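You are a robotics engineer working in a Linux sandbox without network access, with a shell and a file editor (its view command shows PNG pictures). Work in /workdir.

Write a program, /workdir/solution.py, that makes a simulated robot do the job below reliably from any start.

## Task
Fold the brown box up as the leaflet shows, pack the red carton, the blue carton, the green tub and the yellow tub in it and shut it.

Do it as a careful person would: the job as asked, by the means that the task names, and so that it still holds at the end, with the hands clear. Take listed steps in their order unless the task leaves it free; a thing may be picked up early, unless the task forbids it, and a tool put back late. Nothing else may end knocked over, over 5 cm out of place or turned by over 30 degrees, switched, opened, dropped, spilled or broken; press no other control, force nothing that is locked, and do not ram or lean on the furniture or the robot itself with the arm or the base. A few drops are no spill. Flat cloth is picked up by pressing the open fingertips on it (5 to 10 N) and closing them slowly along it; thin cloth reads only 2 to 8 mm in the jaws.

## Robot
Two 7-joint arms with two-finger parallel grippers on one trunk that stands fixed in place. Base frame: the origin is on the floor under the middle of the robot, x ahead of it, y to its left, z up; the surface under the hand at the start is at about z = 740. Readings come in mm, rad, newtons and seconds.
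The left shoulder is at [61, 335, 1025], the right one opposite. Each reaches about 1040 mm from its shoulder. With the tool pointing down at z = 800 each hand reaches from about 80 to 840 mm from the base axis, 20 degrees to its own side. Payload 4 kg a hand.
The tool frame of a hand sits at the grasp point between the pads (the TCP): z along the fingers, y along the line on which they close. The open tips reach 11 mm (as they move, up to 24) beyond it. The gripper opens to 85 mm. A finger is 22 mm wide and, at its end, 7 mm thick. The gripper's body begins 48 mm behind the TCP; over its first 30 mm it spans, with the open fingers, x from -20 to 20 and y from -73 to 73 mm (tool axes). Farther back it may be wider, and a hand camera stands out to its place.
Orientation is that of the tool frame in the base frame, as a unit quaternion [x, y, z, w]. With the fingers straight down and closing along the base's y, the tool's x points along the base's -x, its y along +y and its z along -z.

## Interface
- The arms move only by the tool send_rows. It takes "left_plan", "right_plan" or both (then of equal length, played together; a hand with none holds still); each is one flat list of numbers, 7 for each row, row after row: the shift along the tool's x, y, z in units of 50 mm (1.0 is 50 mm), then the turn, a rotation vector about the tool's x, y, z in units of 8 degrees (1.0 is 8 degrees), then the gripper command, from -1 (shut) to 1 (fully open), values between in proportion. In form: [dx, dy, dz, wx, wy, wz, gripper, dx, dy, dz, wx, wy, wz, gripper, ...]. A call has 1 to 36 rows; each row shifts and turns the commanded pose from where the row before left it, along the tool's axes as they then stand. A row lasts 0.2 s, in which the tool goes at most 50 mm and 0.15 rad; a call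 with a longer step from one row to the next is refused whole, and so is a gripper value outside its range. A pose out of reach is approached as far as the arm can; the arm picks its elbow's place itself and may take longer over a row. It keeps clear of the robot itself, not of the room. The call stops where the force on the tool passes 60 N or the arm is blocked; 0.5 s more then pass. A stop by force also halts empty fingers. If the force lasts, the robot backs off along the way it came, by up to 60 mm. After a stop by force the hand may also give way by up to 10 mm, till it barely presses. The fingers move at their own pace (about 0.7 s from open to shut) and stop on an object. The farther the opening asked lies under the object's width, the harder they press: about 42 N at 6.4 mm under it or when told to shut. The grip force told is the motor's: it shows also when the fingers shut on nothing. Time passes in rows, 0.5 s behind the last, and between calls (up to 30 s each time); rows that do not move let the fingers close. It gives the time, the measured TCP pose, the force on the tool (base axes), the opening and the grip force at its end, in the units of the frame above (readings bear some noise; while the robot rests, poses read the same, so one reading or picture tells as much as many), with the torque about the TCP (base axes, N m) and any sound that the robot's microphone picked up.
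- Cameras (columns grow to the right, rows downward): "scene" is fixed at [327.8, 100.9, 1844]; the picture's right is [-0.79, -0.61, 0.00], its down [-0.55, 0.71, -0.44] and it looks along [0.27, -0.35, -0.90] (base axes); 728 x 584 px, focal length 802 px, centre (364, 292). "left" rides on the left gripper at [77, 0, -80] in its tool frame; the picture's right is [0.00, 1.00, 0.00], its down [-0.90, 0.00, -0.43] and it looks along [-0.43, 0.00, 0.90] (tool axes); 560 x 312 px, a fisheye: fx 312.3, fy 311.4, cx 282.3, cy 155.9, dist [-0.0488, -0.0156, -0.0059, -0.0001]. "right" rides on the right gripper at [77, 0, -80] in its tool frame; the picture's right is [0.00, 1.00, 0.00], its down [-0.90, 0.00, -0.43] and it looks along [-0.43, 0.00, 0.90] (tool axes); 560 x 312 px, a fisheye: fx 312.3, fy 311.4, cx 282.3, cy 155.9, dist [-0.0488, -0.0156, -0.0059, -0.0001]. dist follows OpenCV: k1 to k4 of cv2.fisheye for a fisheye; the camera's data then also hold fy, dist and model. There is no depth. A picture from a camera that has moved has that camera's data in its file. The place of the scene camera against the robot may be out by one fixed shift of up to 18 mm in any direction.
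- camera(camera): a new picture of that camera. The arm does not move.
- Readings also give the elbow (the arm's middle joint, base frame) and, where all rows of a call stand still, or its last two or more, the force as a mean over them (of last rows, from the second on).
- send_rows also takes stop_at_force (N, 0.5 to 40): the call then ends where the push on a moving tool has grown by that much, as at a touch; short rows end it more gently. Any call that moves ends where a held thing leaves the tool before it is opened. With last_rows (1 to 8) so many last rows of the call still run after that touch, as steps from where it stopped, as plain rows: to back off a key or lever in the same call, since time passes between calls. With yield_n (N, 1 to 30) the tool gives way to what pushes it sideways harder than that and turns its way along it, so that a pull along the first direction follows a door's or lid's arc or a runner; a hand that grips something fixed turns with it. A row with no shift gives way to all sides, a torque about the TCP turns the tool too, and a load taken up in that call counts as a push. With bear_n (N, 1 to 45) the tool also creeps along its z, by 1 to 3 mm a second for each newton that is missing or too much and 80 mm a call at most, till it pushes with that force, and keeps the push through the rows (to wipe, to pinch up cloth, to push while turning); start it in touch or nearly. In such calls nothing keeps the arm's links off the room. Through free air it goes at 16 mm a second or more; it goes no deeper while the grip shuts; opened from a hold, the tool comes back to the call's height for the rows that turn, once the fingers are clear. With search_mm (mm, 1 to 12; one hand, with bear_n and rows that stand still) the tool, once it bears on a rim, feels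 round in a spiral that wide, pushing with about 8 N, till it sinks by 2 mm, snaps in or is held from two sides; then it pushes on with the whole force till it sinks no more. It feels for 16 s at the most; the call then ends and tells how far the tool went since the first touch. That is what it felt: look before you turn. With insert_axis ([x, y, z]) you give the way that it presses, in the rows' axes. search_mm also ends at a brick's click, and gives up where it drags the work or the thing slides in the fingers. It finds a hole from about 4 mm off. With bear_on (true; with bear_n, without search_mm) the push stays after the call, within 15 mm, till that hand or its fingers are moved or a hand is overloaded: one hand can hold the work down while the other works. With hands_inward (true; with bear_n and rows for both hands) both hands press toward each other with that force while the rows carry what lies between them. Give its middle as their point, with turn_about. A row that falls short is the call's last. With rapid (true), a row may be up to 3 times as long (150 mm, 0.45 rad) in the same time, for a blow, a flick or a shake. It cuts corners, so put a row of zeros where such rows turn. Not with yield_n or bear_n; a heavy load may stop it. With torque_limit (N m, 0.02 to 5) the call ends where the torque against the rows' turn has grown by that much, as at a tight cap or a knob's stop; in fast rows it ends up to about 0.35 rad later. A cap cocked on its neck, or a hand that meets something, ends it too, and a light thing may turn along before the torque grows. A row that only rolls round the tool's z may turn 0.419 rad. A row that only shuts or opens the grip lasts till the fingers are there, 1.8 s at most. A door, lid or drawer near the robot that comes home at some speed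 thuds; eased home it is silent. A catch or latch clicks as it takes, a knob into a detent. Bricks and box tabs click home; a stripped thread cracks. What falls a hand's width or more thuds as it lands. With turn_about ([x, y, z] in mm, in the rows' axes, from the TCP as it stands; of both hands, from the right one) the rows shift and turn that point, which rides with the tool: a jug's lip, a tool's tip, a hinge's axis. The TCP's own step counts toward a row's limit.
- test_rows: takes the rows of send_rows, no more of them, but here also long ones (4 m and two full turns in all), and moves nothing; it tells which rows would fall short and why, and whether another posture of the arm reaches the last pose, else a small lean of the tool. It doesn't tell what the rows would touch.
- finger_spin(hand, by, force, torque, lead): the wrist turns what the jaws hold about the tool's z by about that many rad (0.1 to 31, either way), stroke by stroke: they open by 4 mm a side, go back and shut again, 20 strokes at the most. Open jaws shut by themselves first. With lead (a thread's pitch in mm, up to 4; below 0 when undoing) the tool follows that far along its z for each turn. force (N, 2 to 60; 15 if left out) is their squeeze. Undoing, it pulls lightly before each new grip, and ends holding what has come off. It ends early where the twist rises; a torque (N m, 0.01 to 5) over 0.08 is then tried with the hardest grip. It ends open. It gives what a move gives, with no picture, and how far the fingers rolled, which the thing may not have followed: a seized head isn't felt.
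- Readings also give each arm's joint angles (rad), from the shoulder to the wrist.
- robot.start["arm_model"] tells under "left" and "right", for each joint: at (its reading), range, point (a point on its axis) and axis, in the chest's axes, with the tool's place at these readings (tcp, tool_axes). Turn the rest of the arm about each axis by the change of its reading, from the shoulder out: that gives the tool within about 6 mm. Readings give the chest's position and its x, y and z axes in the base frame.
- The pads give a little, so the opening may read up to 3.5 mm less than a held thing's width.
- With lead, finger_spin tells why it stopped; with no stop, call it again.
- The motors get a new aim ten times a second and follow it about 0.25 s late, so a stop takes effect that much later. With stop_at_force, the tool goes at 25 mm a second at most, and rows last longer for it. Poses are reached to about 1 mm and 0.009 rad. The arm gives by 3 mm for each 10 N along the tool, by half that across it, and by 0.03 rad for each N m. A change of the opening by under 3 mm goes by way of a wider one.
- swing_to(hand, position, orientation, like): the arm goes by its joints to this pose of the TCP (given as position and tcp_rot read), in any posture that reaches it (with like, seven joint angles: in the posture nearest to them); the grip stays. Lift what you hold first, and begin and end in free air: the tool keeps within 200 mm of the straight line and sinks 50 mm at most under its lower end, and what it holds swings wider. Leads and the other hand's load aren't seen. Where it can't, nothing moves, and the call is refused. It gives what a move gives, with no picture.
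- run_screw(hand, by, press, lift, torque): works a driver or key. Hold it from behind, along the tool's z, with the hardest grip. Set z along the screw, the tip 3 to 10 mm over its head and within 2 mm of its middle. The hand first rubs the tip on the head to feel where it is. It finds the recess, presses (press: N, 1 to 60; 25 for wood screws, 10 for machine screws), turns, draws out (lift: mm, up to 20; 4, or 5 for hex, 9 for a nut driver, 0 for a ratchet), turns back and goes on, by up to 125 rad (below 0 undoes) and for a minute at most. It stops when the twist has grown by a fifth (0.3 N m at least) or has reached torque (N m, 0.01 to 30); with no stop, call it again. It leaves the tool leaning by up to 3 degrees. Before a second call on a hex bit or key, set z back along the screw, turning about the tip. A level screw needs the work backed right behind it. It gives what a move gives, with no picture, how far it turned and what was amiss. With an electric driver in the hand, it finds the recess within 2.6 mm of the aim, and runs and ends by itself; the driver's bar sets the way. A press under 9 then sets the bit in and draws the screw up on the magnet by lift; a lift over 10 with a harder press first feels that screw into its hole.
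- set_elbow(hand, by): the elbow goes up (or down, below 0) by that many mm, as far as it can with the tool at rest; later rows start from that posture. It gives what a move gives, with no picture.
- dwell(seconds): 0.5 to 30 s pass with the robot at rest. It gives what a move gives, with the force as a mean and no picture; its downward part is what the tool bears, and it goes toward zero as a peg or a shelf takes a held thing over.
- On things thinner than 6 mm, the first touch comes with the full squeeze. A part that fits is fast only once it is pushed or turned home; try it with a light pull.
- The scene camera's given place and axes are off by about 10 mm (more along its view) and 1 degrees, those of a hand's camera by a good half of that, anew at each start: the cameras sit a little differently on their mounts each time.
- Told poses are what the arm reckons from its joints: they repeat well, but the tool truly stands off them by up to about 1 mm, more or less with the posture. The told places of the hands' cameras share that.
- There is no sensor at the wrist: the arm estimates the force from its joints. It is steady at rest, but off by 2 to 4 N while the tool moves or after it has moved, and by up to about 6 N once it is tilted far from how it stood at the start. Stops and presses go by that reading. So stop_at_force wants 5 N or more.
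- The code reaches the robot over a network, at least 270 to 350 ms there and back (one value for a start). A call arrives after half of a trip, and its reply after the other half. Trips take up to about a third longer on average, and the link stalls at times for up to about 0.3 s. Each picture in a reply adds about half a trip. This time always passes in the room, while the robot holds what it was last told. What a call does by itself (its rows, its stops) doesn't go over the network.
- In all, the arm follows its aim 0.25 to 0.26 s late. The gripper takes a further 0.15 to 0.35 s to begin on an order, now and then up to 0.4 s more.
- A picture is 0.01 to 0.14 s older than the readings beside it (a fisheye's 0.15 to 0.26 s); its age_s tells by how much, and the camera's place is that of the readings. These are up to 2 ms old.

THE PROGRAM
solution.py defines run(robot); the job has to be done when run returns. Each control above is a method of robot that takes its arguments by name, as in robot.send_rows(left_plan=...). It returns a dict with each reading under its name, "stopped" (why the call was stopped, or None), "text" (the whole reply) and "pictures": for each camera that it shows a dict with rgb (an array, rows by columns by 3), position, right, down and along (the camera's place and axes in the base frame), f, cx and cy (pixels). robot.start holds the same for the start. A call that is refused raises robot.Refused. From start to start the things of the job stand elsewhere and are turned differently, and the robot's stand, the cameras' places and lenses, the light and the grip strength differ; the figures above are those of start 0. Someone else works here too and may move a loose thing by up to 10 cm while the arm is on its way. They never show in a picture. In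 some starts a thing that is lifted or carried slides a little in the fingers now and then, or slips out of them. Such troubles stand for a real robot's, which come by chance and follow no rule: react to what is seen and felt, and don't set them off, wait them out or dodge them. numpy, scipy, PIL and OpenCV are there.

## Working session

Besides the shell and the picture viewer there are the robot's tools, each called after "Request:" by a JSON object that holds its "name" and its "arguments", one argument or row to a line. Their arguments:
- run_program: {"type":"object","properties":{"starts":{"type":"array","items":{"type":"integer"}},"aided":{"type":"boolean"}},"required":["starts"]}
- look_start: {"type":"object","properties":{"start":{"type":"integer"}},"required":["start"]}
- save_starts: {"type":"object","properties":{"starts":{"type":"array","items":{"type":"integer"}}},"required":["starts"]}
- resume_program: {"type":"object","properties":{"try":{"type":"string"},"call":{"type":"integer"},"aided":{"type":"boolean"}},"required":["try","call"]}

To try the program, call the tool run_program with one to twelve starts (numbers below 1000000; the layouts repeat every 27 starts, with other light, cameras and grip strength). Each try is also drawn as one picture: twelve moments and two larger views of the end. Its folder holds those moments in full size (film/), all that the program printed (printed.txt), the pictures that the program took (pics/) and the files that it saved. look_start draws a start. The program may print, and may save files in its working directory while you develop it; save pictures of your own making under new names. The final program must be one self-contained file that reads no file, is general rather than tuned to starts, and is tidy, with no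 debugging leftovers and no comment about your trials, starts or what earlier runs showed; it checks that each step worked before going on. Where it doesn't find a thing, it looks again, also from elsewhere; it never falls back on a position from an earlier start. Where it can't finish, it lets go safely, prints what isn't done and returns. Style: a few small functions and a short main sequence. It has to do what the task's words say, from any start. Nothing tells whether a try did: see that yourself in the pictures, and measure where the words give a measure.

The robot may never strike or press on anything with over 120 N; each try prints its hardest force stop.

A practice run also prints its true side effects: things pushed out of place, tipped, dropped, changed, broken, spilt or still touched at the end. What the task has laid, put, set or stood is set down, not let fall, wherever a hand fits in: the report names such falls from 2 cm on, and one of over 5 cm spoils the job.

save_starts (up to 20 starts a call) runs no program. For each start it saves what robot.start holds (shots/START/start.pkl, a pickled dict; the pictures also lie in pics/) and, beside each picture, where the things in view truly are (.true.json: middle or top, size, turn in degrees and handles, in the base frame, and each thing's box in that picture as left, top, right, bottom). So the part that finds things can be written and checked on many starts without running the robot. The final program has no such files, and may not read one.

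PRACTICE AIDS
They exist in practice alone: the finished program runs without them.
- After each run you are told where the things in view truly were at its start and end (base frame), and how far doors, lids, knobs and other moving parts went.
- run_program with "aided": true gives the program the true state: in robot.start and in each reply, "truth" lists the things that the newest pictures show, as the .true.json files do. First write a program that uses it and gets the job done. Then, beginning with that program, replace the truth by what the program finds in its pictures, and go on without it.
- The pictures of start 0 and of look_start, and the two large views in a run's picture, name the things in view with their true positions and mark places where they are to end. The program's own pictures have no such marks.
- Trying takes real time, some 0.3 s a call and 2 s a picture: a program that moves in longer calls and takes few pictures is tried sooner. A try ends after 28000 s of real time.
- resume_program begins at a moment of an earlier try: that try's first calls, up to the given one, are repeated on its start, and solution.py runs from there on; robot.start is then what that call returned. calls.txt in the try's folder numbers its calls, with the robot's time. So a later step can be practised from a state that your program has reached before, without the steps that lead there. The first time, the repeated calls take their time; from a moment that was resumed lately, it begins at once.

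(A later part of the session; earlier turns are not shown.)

View /workdir/v/s0.png

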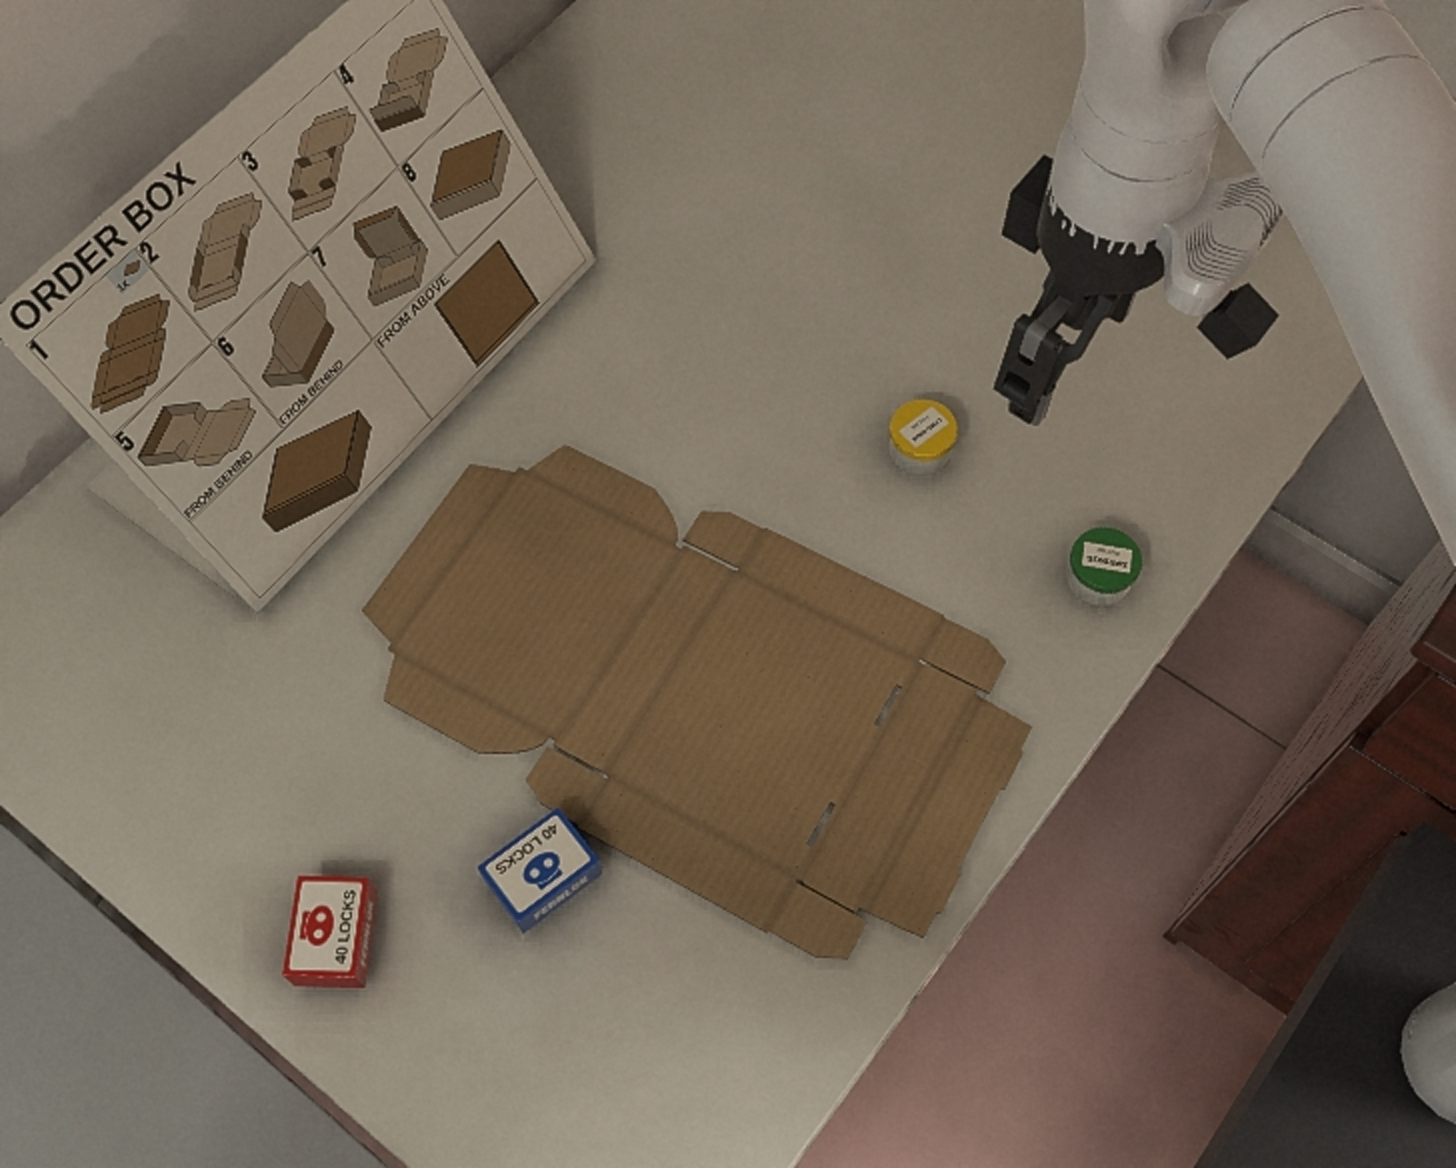

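View /workdir/v/all0.png

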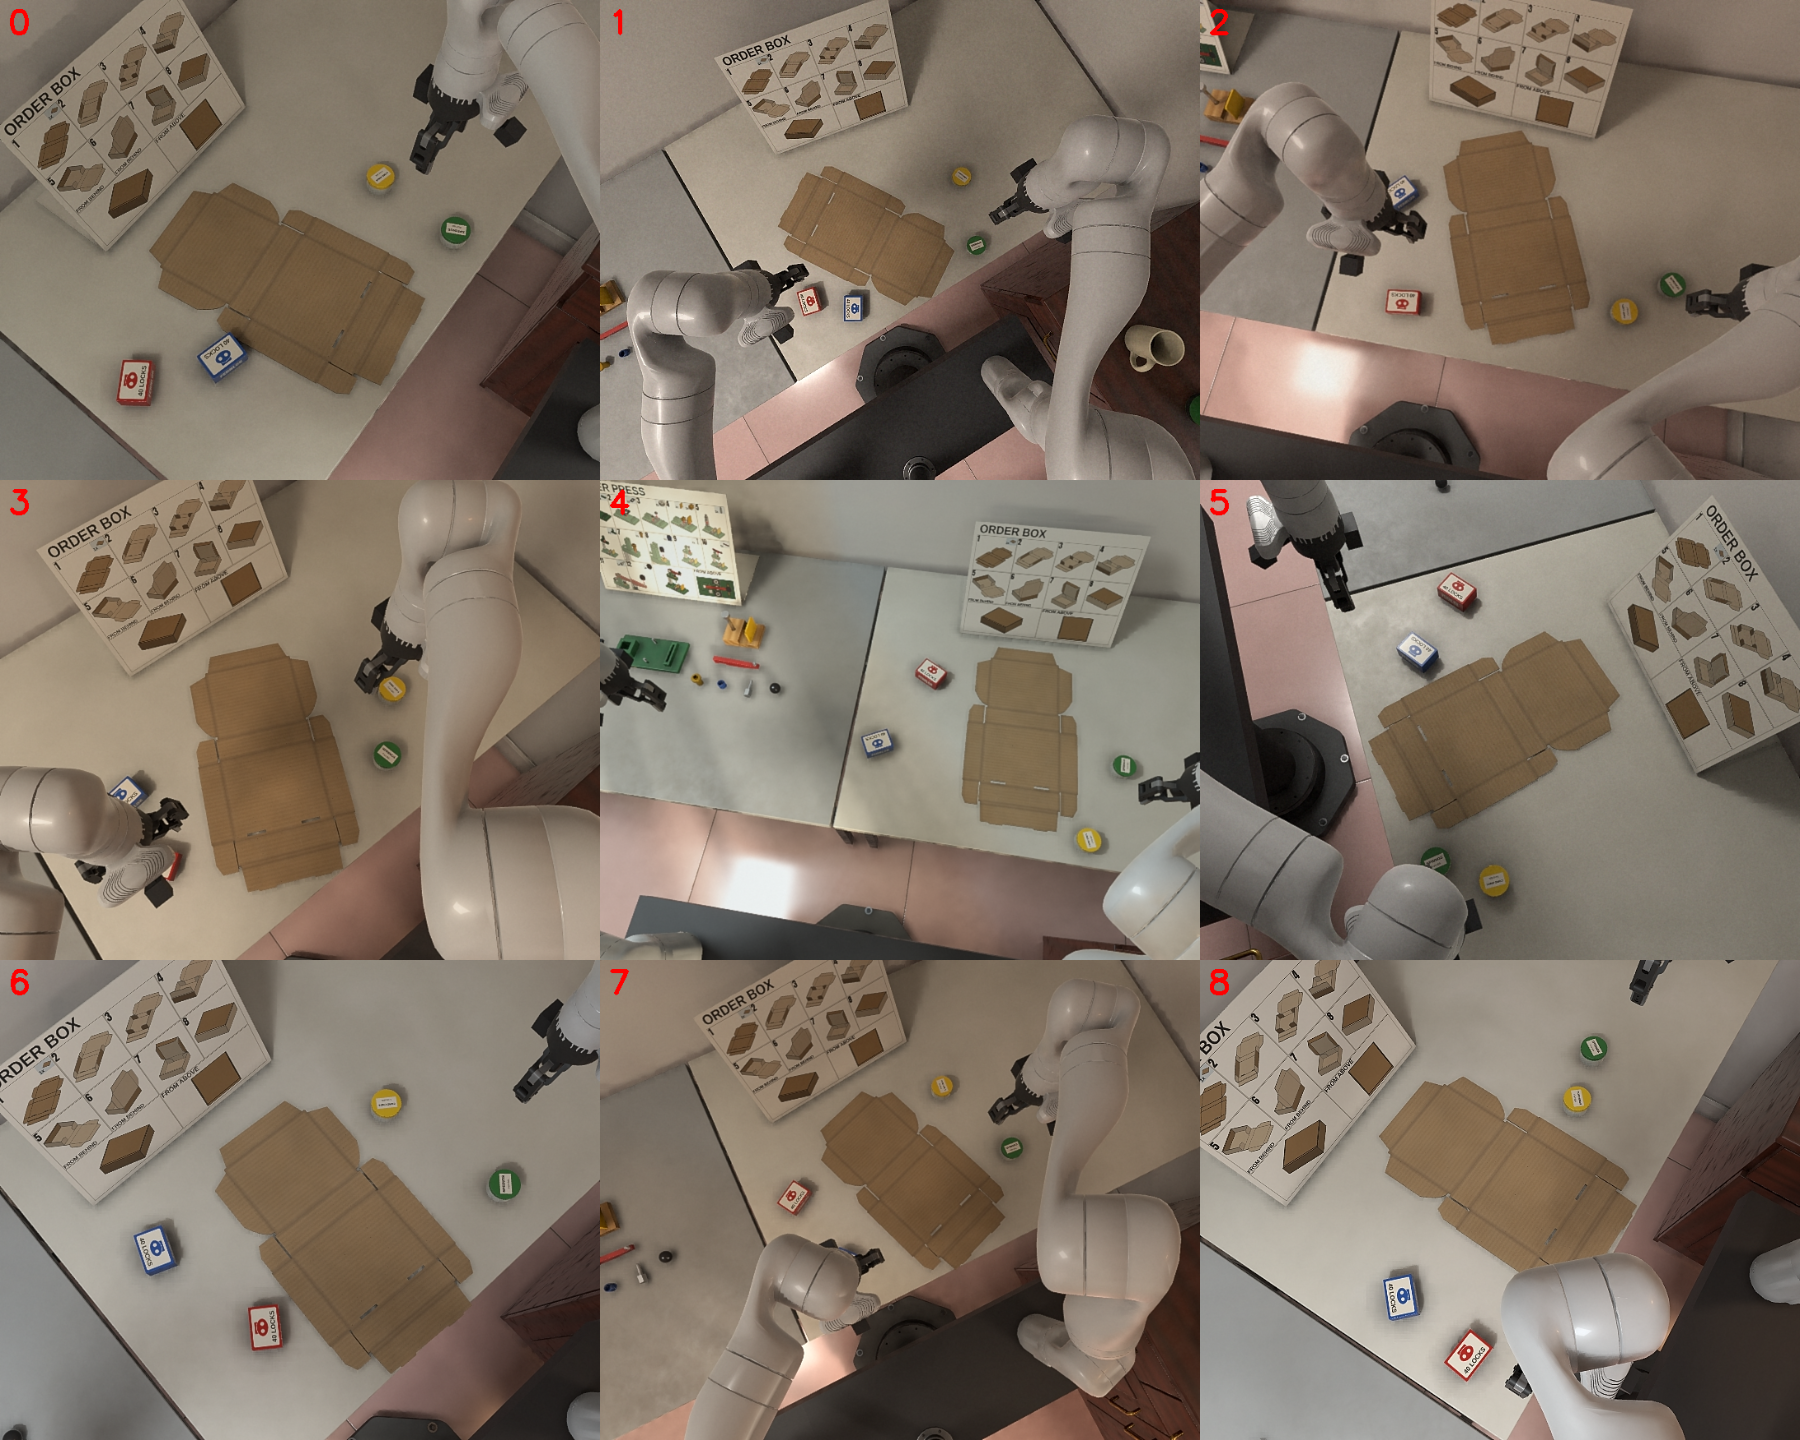

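View /workdir/v/all1.png

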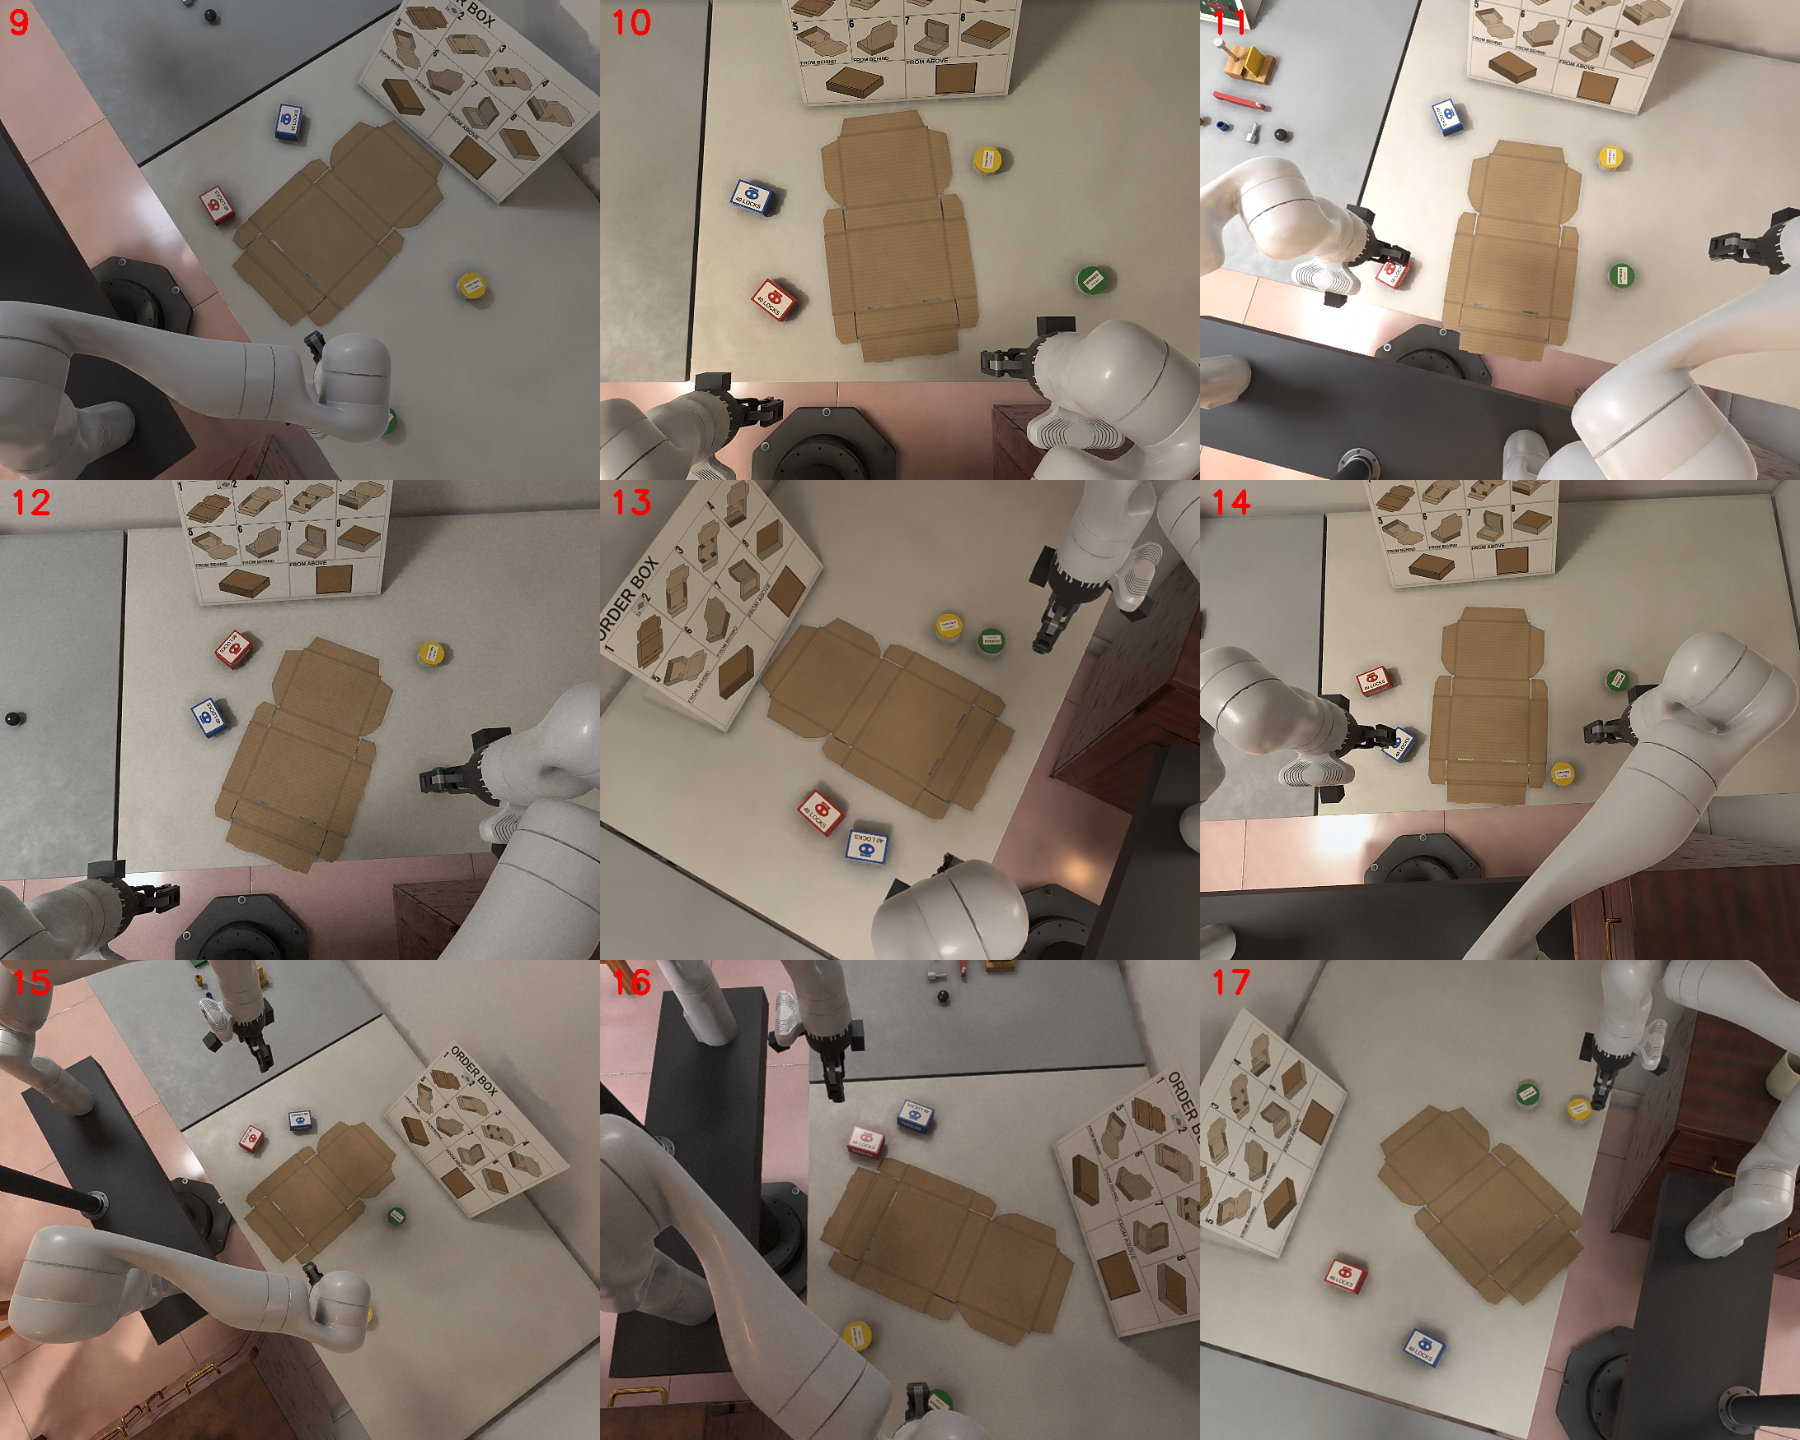

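View /workdir/v/all2.png

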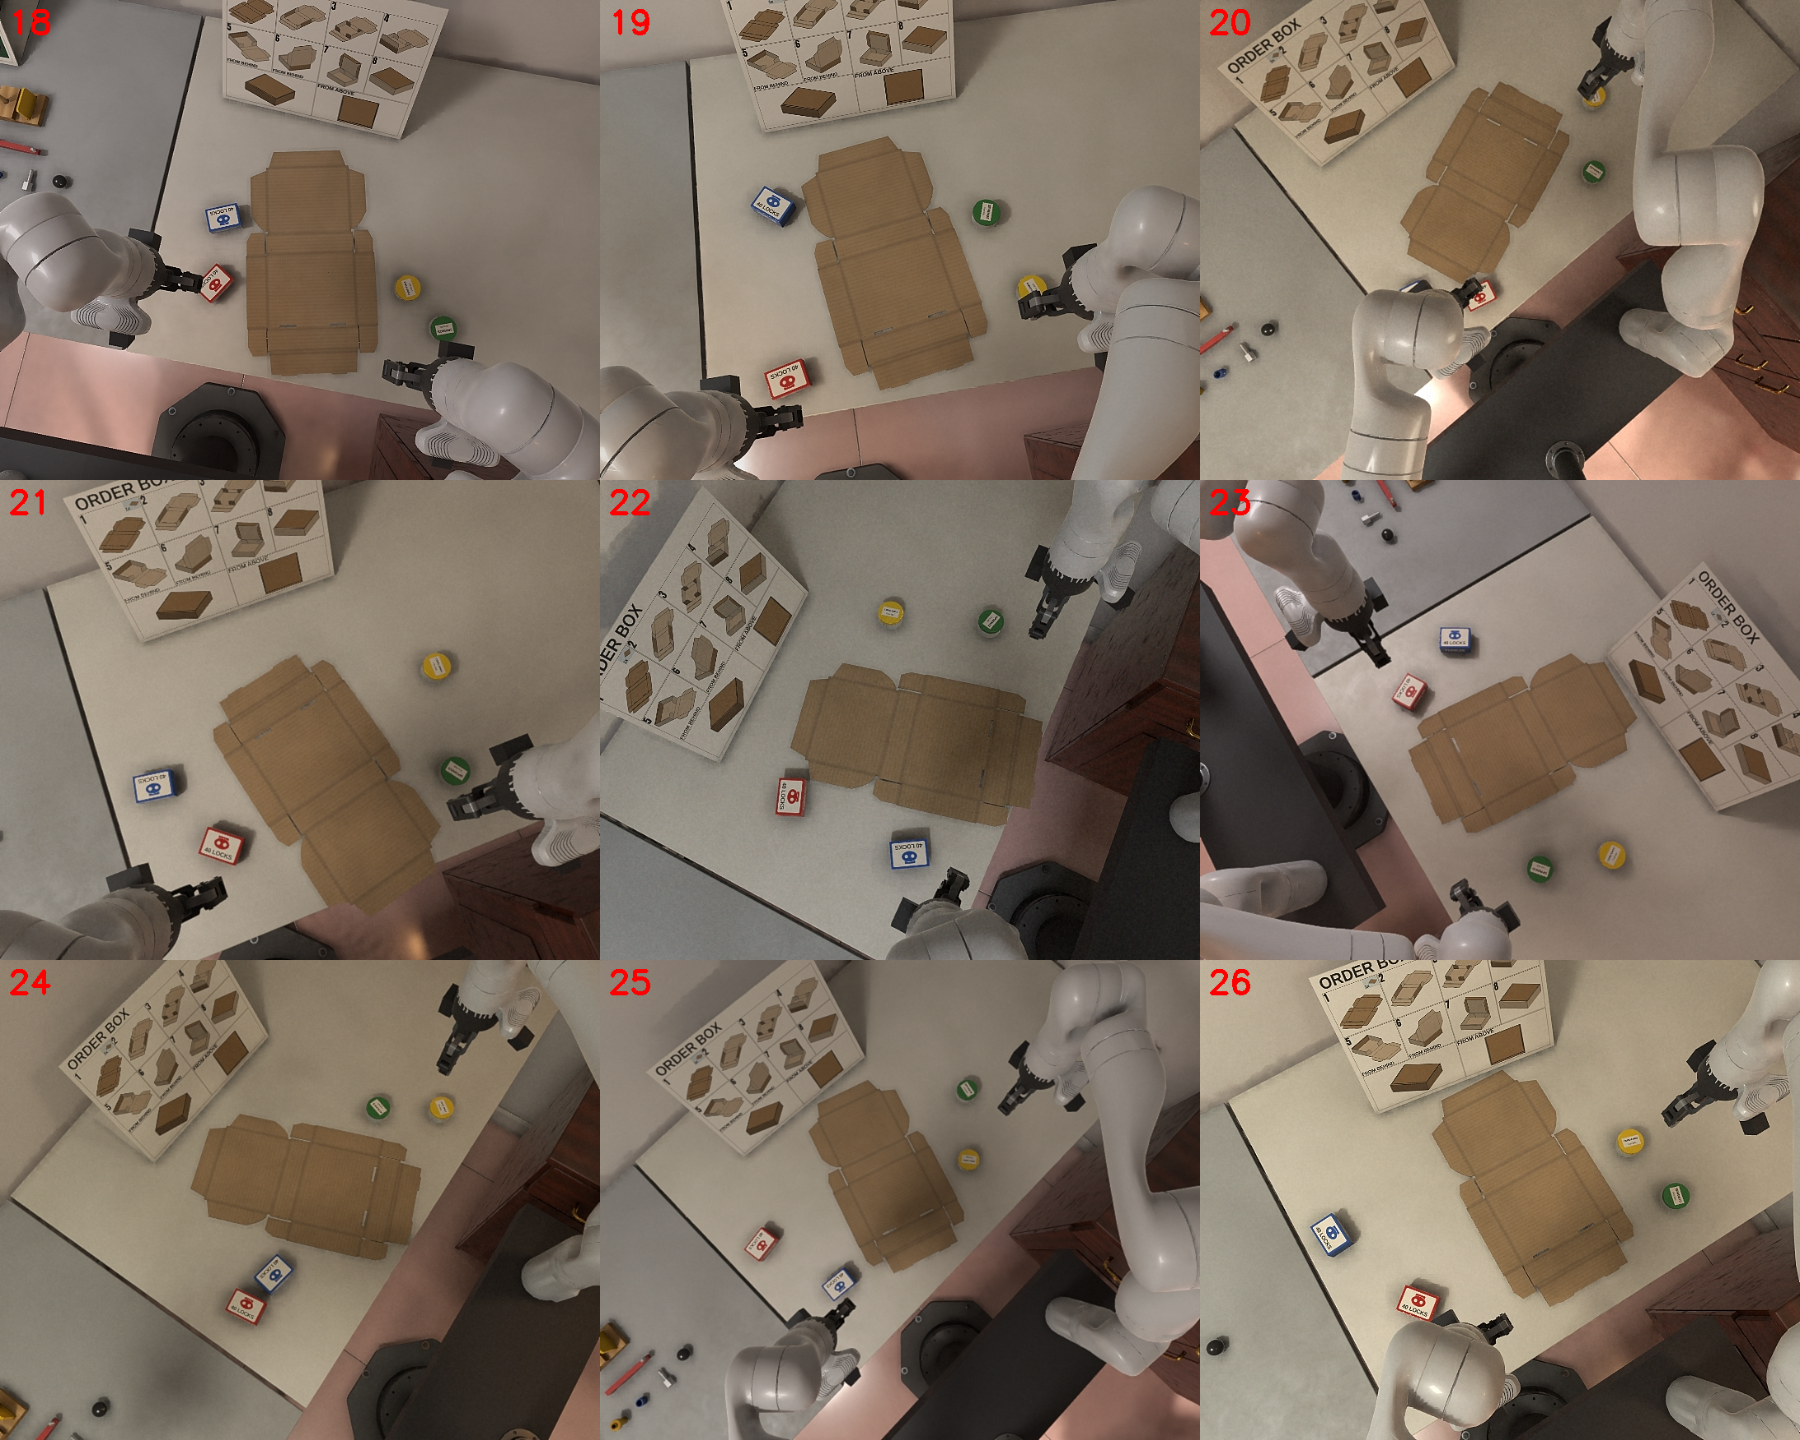

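```bash
mkdir -p /workdir/dev && cd /workdir/dev && cat > lib0.py <<'E'
import numpy as np, cv2, time, pickle
from scipy.spatial.transform import Rotation as Rot
np.set_printoptions(precision=1, suppress=True, linewidth=160)
def A(*v): return np.array(v, float)
def unit(v): v=np.asarray(v,float); return v/np.linalg.norm(v)
def frame(z, y):
    z=unit(z); y=unit(np.asarray(y,float)-z*np.dot(y,z)); return np.column_stack([np.cross(y,z),y,z])
def rot(axis, deg): return Rot.from_rotvec(unit(axis)*np.radians(deg)).as_matrix()
DOWN=frame([0,0,-1],[0,1,0])
class Bot:
    def __init__(s, robot):
        s.r=robot; s.last=robot.start
        s.grip={h: 1.0 if robot.start[h+'_grip_width']>80 else robot.start[h+'_grip_width']/42.5-1 for h in('left','right')}
    def pose(s,h):
        return np.array(s.last[h+'_position'],float), Rot.from_quat(s.last[h+'_tcp_rot']).as_matrix()
E
cat > e1.py <<'E'
def rows_to(p0,R0,p1,R1,g,step=40,ang=0.13):
    rv=Rot.from_matrix(R0.T@R1).as_rotvec()
    n=int(max(1,np.ceil(np.linalg.norm(p1-p0)/step),np.ceil(np.linalg.norm(rv)/ang)))
    out=[]
    for i in range(n):
        Ri=R0@Rot.from_rotvec(rv*i/n).as_matrix()
        out+=list(Ri.T@(p1-p0)/n/50)+list(np.degrees(rv/n)/8)+[g]
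    return [float(x) for x in out]
def run(robot):
    b=Bot(robot)
    import os,sys
    print(os.getcwd(), os.listdir('.'), sys.version, dir(robot))
    def go(h,p,R,g=1,**k):
        p0,R0=b.pose(h)
        t=time.time()
        b.last=robot.send_rows(**{h+'_plan':rows_to(p0,R0,A(*p),R,g)},**k)
        print(h,p,'->',b.pose(h)[0],b.last['stopped'],list(b.last['pictures']),time.time()-t, b.last['time_s'])
    go('right',[700,-230,1050],rot([0,1,0],-25)@DOWN)
    print(b.last['text'])
    print([k for k in b.last])
    r=robot.camera(camera='right'); print(r['text'])
    for y in (-100,-200,-300):
        go('right',[900,y,1010],rot([0,1,0],-25)@DOWN)
        robot.camera(camera='right')
        go('right',[880,y,930],rot([0,1,0],-25)@DOWN)
        robot.camera(camera='right')
    go('right',[560,-240,900],DOWN)
    robot.camera(camera='right')
    go('right',[760,-210,900],DOWN)
    robot.camera(camera='right')
    go('right',[480,-250,840],DOWN)
    robot.camera(camera='right')
    robot.camera(camera='scene')
E
cat lib0.py e1.py > ../solution.py
```

```text
(no output)
```

Request:
{"name": "run_program", "arguments": {
  "starts": [0],
  "aided": true
}}

```text
start 0: the program ran to its end; ended at 25 s after 21 calls; force stops 0; side effects: none; picture: runs/003_start0/film.png
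truly, at the start (base frame, mm): brown box middle [587.0, -235.0, 741.0], turned -82.0 degrees; red carton middle [726.0, 82.0, 756.0], turned -54.0 degrees; brown box inside top [589.0, -235.0, 743.0], turned -82.0 degrees; blue carton middle [640.0, -41.0, 756.0], turned 77.0 degrees; green tub middle [454.0, -489.0, 756.0], turned 27.0 degrees; yellow tub middle [631.0, -500.0, 756.0], turned 78.0 degrees; brown box right front ear middle [499.0, -368.0, 741.0], turned to -0.0 degrees (shut 90.0, open 0.0); brown box right side middle [605.0, -353.0, 741.0], turned to 0.0 degrees (shut 90.0, open 0.0); pivot pin middle [707.0, 462.0, 749.0], turned -90.0 degrees; brown box front wall middle [484.0, -250.0, 741.0], turned to -0.0 degrees (shut 90.0, open 0.0); brown box wall top middle [458.0, -254.0, 741.0], turned to -0.0 degrees (shut 90.0, open 0.0); brown box inner wall middle [433.0, -258.0, 741.0], turned to 0.0 degrees (shut 90.0, open 0.0); ball knob middle [715.0, 392.0, 754.0], turned -90.0 degrees; brown box right back ear middle [707.0, -337.0, 741.0], turned to 0.0 degrees (shut 90.0, open 0.0); red lever middle [775.0, 517.0, 756.0], turned -93.0 degrees; brown box back wall middle [690.0, -220.0, 741.0], turned to -0.0 degrees (shut 90.0, open 0.0)
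truly, at the end (base frame, mm): brown box middle [587.0, -235.0, 741.0], turned -82.0 degrees; red carton middle [726.0, 82.0, 756.0], turned -54.0 degrees; brown box inside top [589.0, -235.0, 743.0], turned -82.0 degrees; blue carton middle [640.0, -41.0, 756.0], turned 77.0 degrees; green tub middle [454.0, -489.0, 756.0], turned 27.0 degrees; yellow tub middle [631.0, -500.0, 756.0], turned 78.0 degrees; brown box front wall middle [484.0, -250.0, 741.0], turned to -0.0 degrees (shut 90.0, open 0.0); brown box wall top middle [458.0, -254.0, 741.0], turned to -0.0 degrees (shut 90.0, open 0.0); brown box inner wall middle [433.0, -258.0, 741.0], turned to 0.0 degrees (shut 90.0, open 0.0); brown box left front ear middle [464.0, -133.0, 741.0], turned to -0.0 degrees (shut 90.0, open 0.0); brown box right front ear middle [499.0, -368.0, 741.0], turned to -0.0 degrees (shut 90.0, open 0.0); brown box left side middle [570.0, -117.0, 741.0], turned to 0.0 degrees (shut 90.0, open 0.0); brown box right side middle [605.0, -353.0, 741.0], turned to 0.0 degrees (shut 90.0, open 0.0); brown box back wall middle [690.0, -220.0, 741.0], turned to -0.0 degrees (shut 90.0, open 0.0); brown box left back ear middle [672.0, -102.0, 741.0], turned to 0.0 degrees (shut 90.0, open 0.0); brown box right back ear middle [707.0, -337.0, 741.0], turned to 0.0 degrees (shut 90.0, open 0.0)
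truly, parts that move: brown box right front ear turns from 90 (shut) to 0 (open) degrees: -0 at the start, -0 to -0 on the way, -0 at the end; brown box right side turns from 90 (shut) to 0 (open) degrees: 0 at the start, 0 to 0 on the way, 0 at the end; brown box front wall turns from 90 (shut) to 0 (open) degrees: -0 at the start, -0 to -0 on the way, -0 at the end; brown box wall top turns from 90 (shut) to 0 (open) degrees: -0 at the start, -0 to -0 on the way, -0 at the end; brown box inner wall turns from 90 (shut) to 0 (open) degrees: 0 at the start, 0 to 0 on the way, 0 at the end; brown box right back ear turns from 90 (shut) to 0 (open) degrees: 0 at the start, 0 to 0 on the way, 0 at the end; brown box back wall turns from 90 (shut) to 0 (open) degrees: -0 at the start, -0 to -0 on the way, -0 at the end; brown box lid turns from 90 (shut) to 0 (open) degrees: 0 at the start, 0 to 0 on the way, 0 at the end
:43) [GCC 15.3.0] ['Refused', '__class__', '__delattr__', '__dict__', '__dir__', '__doc__', '__eq__', '__firstlineno__', '__format__', '__ge__', '__getattr__', '__getattribute__', '__getstate__', '__gt__', '__hash__', '__init__', '__init_subclass__', '__le__', '__lt__', '__module__', '__ne__', '__new__', '__reduce__', '__reduce_ex__', '__repr__', '__setattr__', '__sizeof__', '__static_attributes__', '__str__', '__subclasshook__', '__weakref__', '_answer', '_n', 'start']
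right [700, -230, 1050] -> [ 699.8 -230.3 1049.3] None [] 2.967327833175659 2.1
time_s: 2.1
left_position: [500.9, 507.3, 1052.9]
left_tcp_rot: [0.001, 1.0, 0.001, 0.0]
left_force: [-0.1, -0.1, 1.0]
left_wrist_torque: [0.01, -0.04, 0.0]
left_grip_width: 85.1
left_finger_force: 0.1
left_joint angles: [0.122, 0.473, 0.829, 1.349, -0.344, 1.466, -2.452]
left_elbow: [255.3, 314.3, 1397.0]
right_position: [699.8, -230.3, 1049.3]
right_tcp_rot: [0.001, 0.977, -0.001, 0.215]
right_force: [-0.1, 1.5, 0.0]
right_wrist_torque: [-0.19, 0.11, -0.09]
right_grip_width: 85.1
right_finger_force: 0.1
right_joint angles: [0.717, 0.661, 1.019, 1.257, -0.656, 1.087, -2.887]
right_elbow: [263.9, -163.8, 1353.0]
right joints allow a turn about the tool's z of: [0.349, -6.283]
chest position: [0.0, -0.1, 1024.7]
chest axes: [[1.0, 0.0, 0.0], [0.0, 1.0, 0.0], [0.0, 0.0, 1.0]]
['stopped', 'text', 'time_s', 'left_position', 'left_tcp_rot', 'left_force', 'left_wrist_torque', 'left_grip_width', 'left_finger_force', 'left_joint angles', 'left_elbow', 'right_position', 'right_tcp_rot', 'right_force', 'right_wrist_torque', 'right_grip_width', 'right_finger_force', 'right_joint angles', 'right_elbow', "right joints allow a turn about the tool's z of", 'chest position', 'chest axes', 'truth', 'pictures']
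taken
right [900, -100, 1010] -> [ 815.  -154.5 1027.3] None [] 3.2621188163757324 5.5
right [880, -100, 930] -> [ 816.8 -152.3 1023.5] None [] 1.123398780822754 7.0
right [900, -200, 1010] -> [ 820.2 -154.9 1021.9] None [] 1.0047106742858887 8.4
right [880, -200, 930] -> [ 859.4 -184.1  961. ] None [] 2.5326764583587646 10.4
right [900, -300, 1010] -> [ 867.6 -213.4  973. ] None [] 2.0192902088165283 12.1
right [880, -300, 930] -> [ 880.7 -299.   929.8] None [] 1.5464208126068115 14.8
right [560, -240, 900] -> [ 560.  -240.   899.8] None [] 2.685281753540039 17.9
right [760, -210, 900] -> [ 745.5 -214.2  898.4] None [] 2.205991744995117 20.6
right [480, -250, 840] -> [ 479.2 -250.5  841.1] None [] 2.8388657569885254 23.6
```

```bash
cd /workdir; ls -R runs/003_start0 | head -60; head -c 1500 runs/003_start0/printed.txt; cat runs/003_start0/calls.txt | cut -c1-200
```

```text
runs/003_start0:
calls.txt
film
film.png
pics
printed.txt
solution.py

runs/003_start0/film:
00_0s.png
01_5s.png
02_5s.png
03_11s.png
04_11s.png
05_18s.png
06_18s.png
07_24s.png
08_24s.png
09_24s.png
10_24s.png
11_25s.png

runs/003_start0/pics:
000_left.json
000_left.png
000_right.json
000_right.png
000_scene.json
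000_scene.png
002_right.json
002_right.png
005_right.json
005_right.png
007_right.json
007_right.png
009_right.json
009_right.png
011_right.json
011_right.png
014_right.json
014_right.png
016_right.json
016_right.png
019_right.json
019_right.png
021_right.json
021_right.png
024_right.json
024_right.png
025_scene.json
025_scene.png
/workdir/runs/003_start0 ['.link', 'solution.py', 'printed.txt', 'pics'] 3.13.15 (main, Aug  5 2026, 12:25:43) [GCC 15.3.0] ['Refused', '__class__', '__delattr__', '__dict__', '__dir__', '__doc__', '__eq__', '__firstlineno__', '__format__', '__ge__', '__getattr__', '__getattribute__', '__getstate__', '__gt__', '__hash__', '__init__', '__init_subclass__', '__le__', '__lt__', '__module__', '__ne__', '__new__', '__reduce__', '__reduce_ex__', '__repr__', '__setattr__', '__sizeof__', '__static_attributes__', '__str__', '__subclasshook__', '__weakref__', '_answer', '_n', 'start']
right [700, -230, 1050] -> [ 699.8 -230.3 1049.3] None [] 2.967327833175659 2.1
time_s: 2.1
left_position: [500.9, 507.3, 1052.9]
left_tcp_rot: [0.001, 1.0, 0.001, 0.0]
left_force: [-0.1, -0.1, 1.0]
left_wrist_torque: [0.01, -0.04, 0.0]
left_grip_width: 85.1
left_finger_force: 0.1
left_joint angles: [0.122, 0.473, 0.829, 1.349, -0.344, 1.466, -2.452]
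left_elbow: [255.3, 314.3, 1397.0]
right_position: [699.8, -230.3, 1049.3]
right_tcp_rot: [0.001, 0.977, -0.001, 0.215]
right_force: [-0.1, 1.5, 0.0]
right_wrist_torque: [-0.19, 0.11, -0.09]
right_grip_width: 85.1
right_finger_force: 0.1
right_joint angles: [0.717, 0.661, 1.019, 1.257, -0.656, 1.087, -2.887]
right_elbow: [263.9, -163.8, 1353.0]
right joints allow a turn about the tool's z of: [0.349, -6.283]
chest position: [0.0, -0.1, 1024.7]
chest axes: [[1.0, 0.0, 0.0], [0.0, 1.0, 0.0], [0.0, 0.0, 1.0]]
['stopped', 'text', 'time_s', 'left_position', 'left_t1 2.1 s send_rows
2 2.4 s camera
3 5.5 s send_rows
4 5.8 s camera
5 7.0 s send_rows
6 7.3 s camera
7 8.4 s send_rows
8 8.8 s camera
9 10.4 s send_rows
10 10.7 s camera
11 12.1 s send_rows
12 12.4 s camera
13 14.8 s send_rows
14 15.1 s camera
15 17.9 s send_rows
16 18.2 s camera
17 20.6 s send_rows
18 20.9 s camera
19 23.6 s send_rows
20 23.9 s camera
21 24.4 s camera
```

View /workdir/runs/003_start0/film.png

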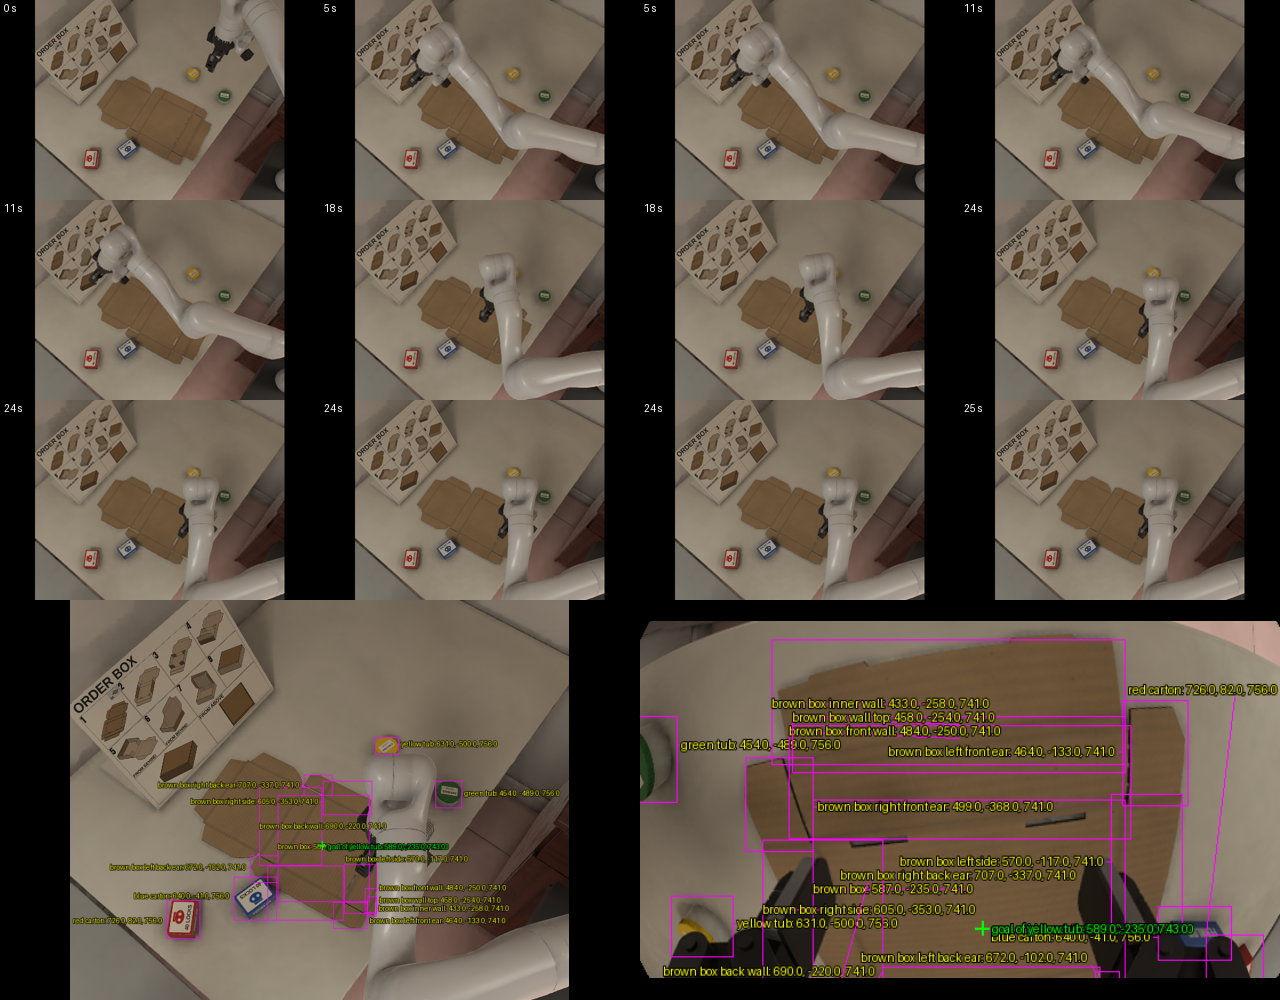

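```bash
cd /workdir; python3 -c "
import cv2,numpy as np
P='runs/003_start0/pics/'
ims=[cv2.imread(P+f'{n:03d}_right.png')[::-1,::-1] for n in (5,11,14,16)]
cv2.imwrite('v/a.png',cv2.resize(np.vstack([np.hstack(ims[:2]),np.hstack(ims[2:])]),None,fx=1.5,fy=1.5,interpolation=cv2.INTER_CUBIC))
# rectify the leaflet from scene picture of start 0
im=cv2.imread('shots/0/pics/000_scene.png')
src=np.float32([[-12,158],[205,-25],[298,130],[129,305]])
H=cv2.getPerspectiveTransform(src,np.float32([[0,0],[1400,0],[1400,1000],[0,1000]]))
cv2.imwrite('v/b.png',np.clip(cv2.warpPerspective(im,H,(1400,1000),flags=cv2.INTER_CUBIC)*1.5,0,255))
"
```

```text
[ WARN:0@0.171] global loadsave.cpp:1063 imwrite_ Unsupported depth image for selected encoder is fallbacked to CV_8U.
```

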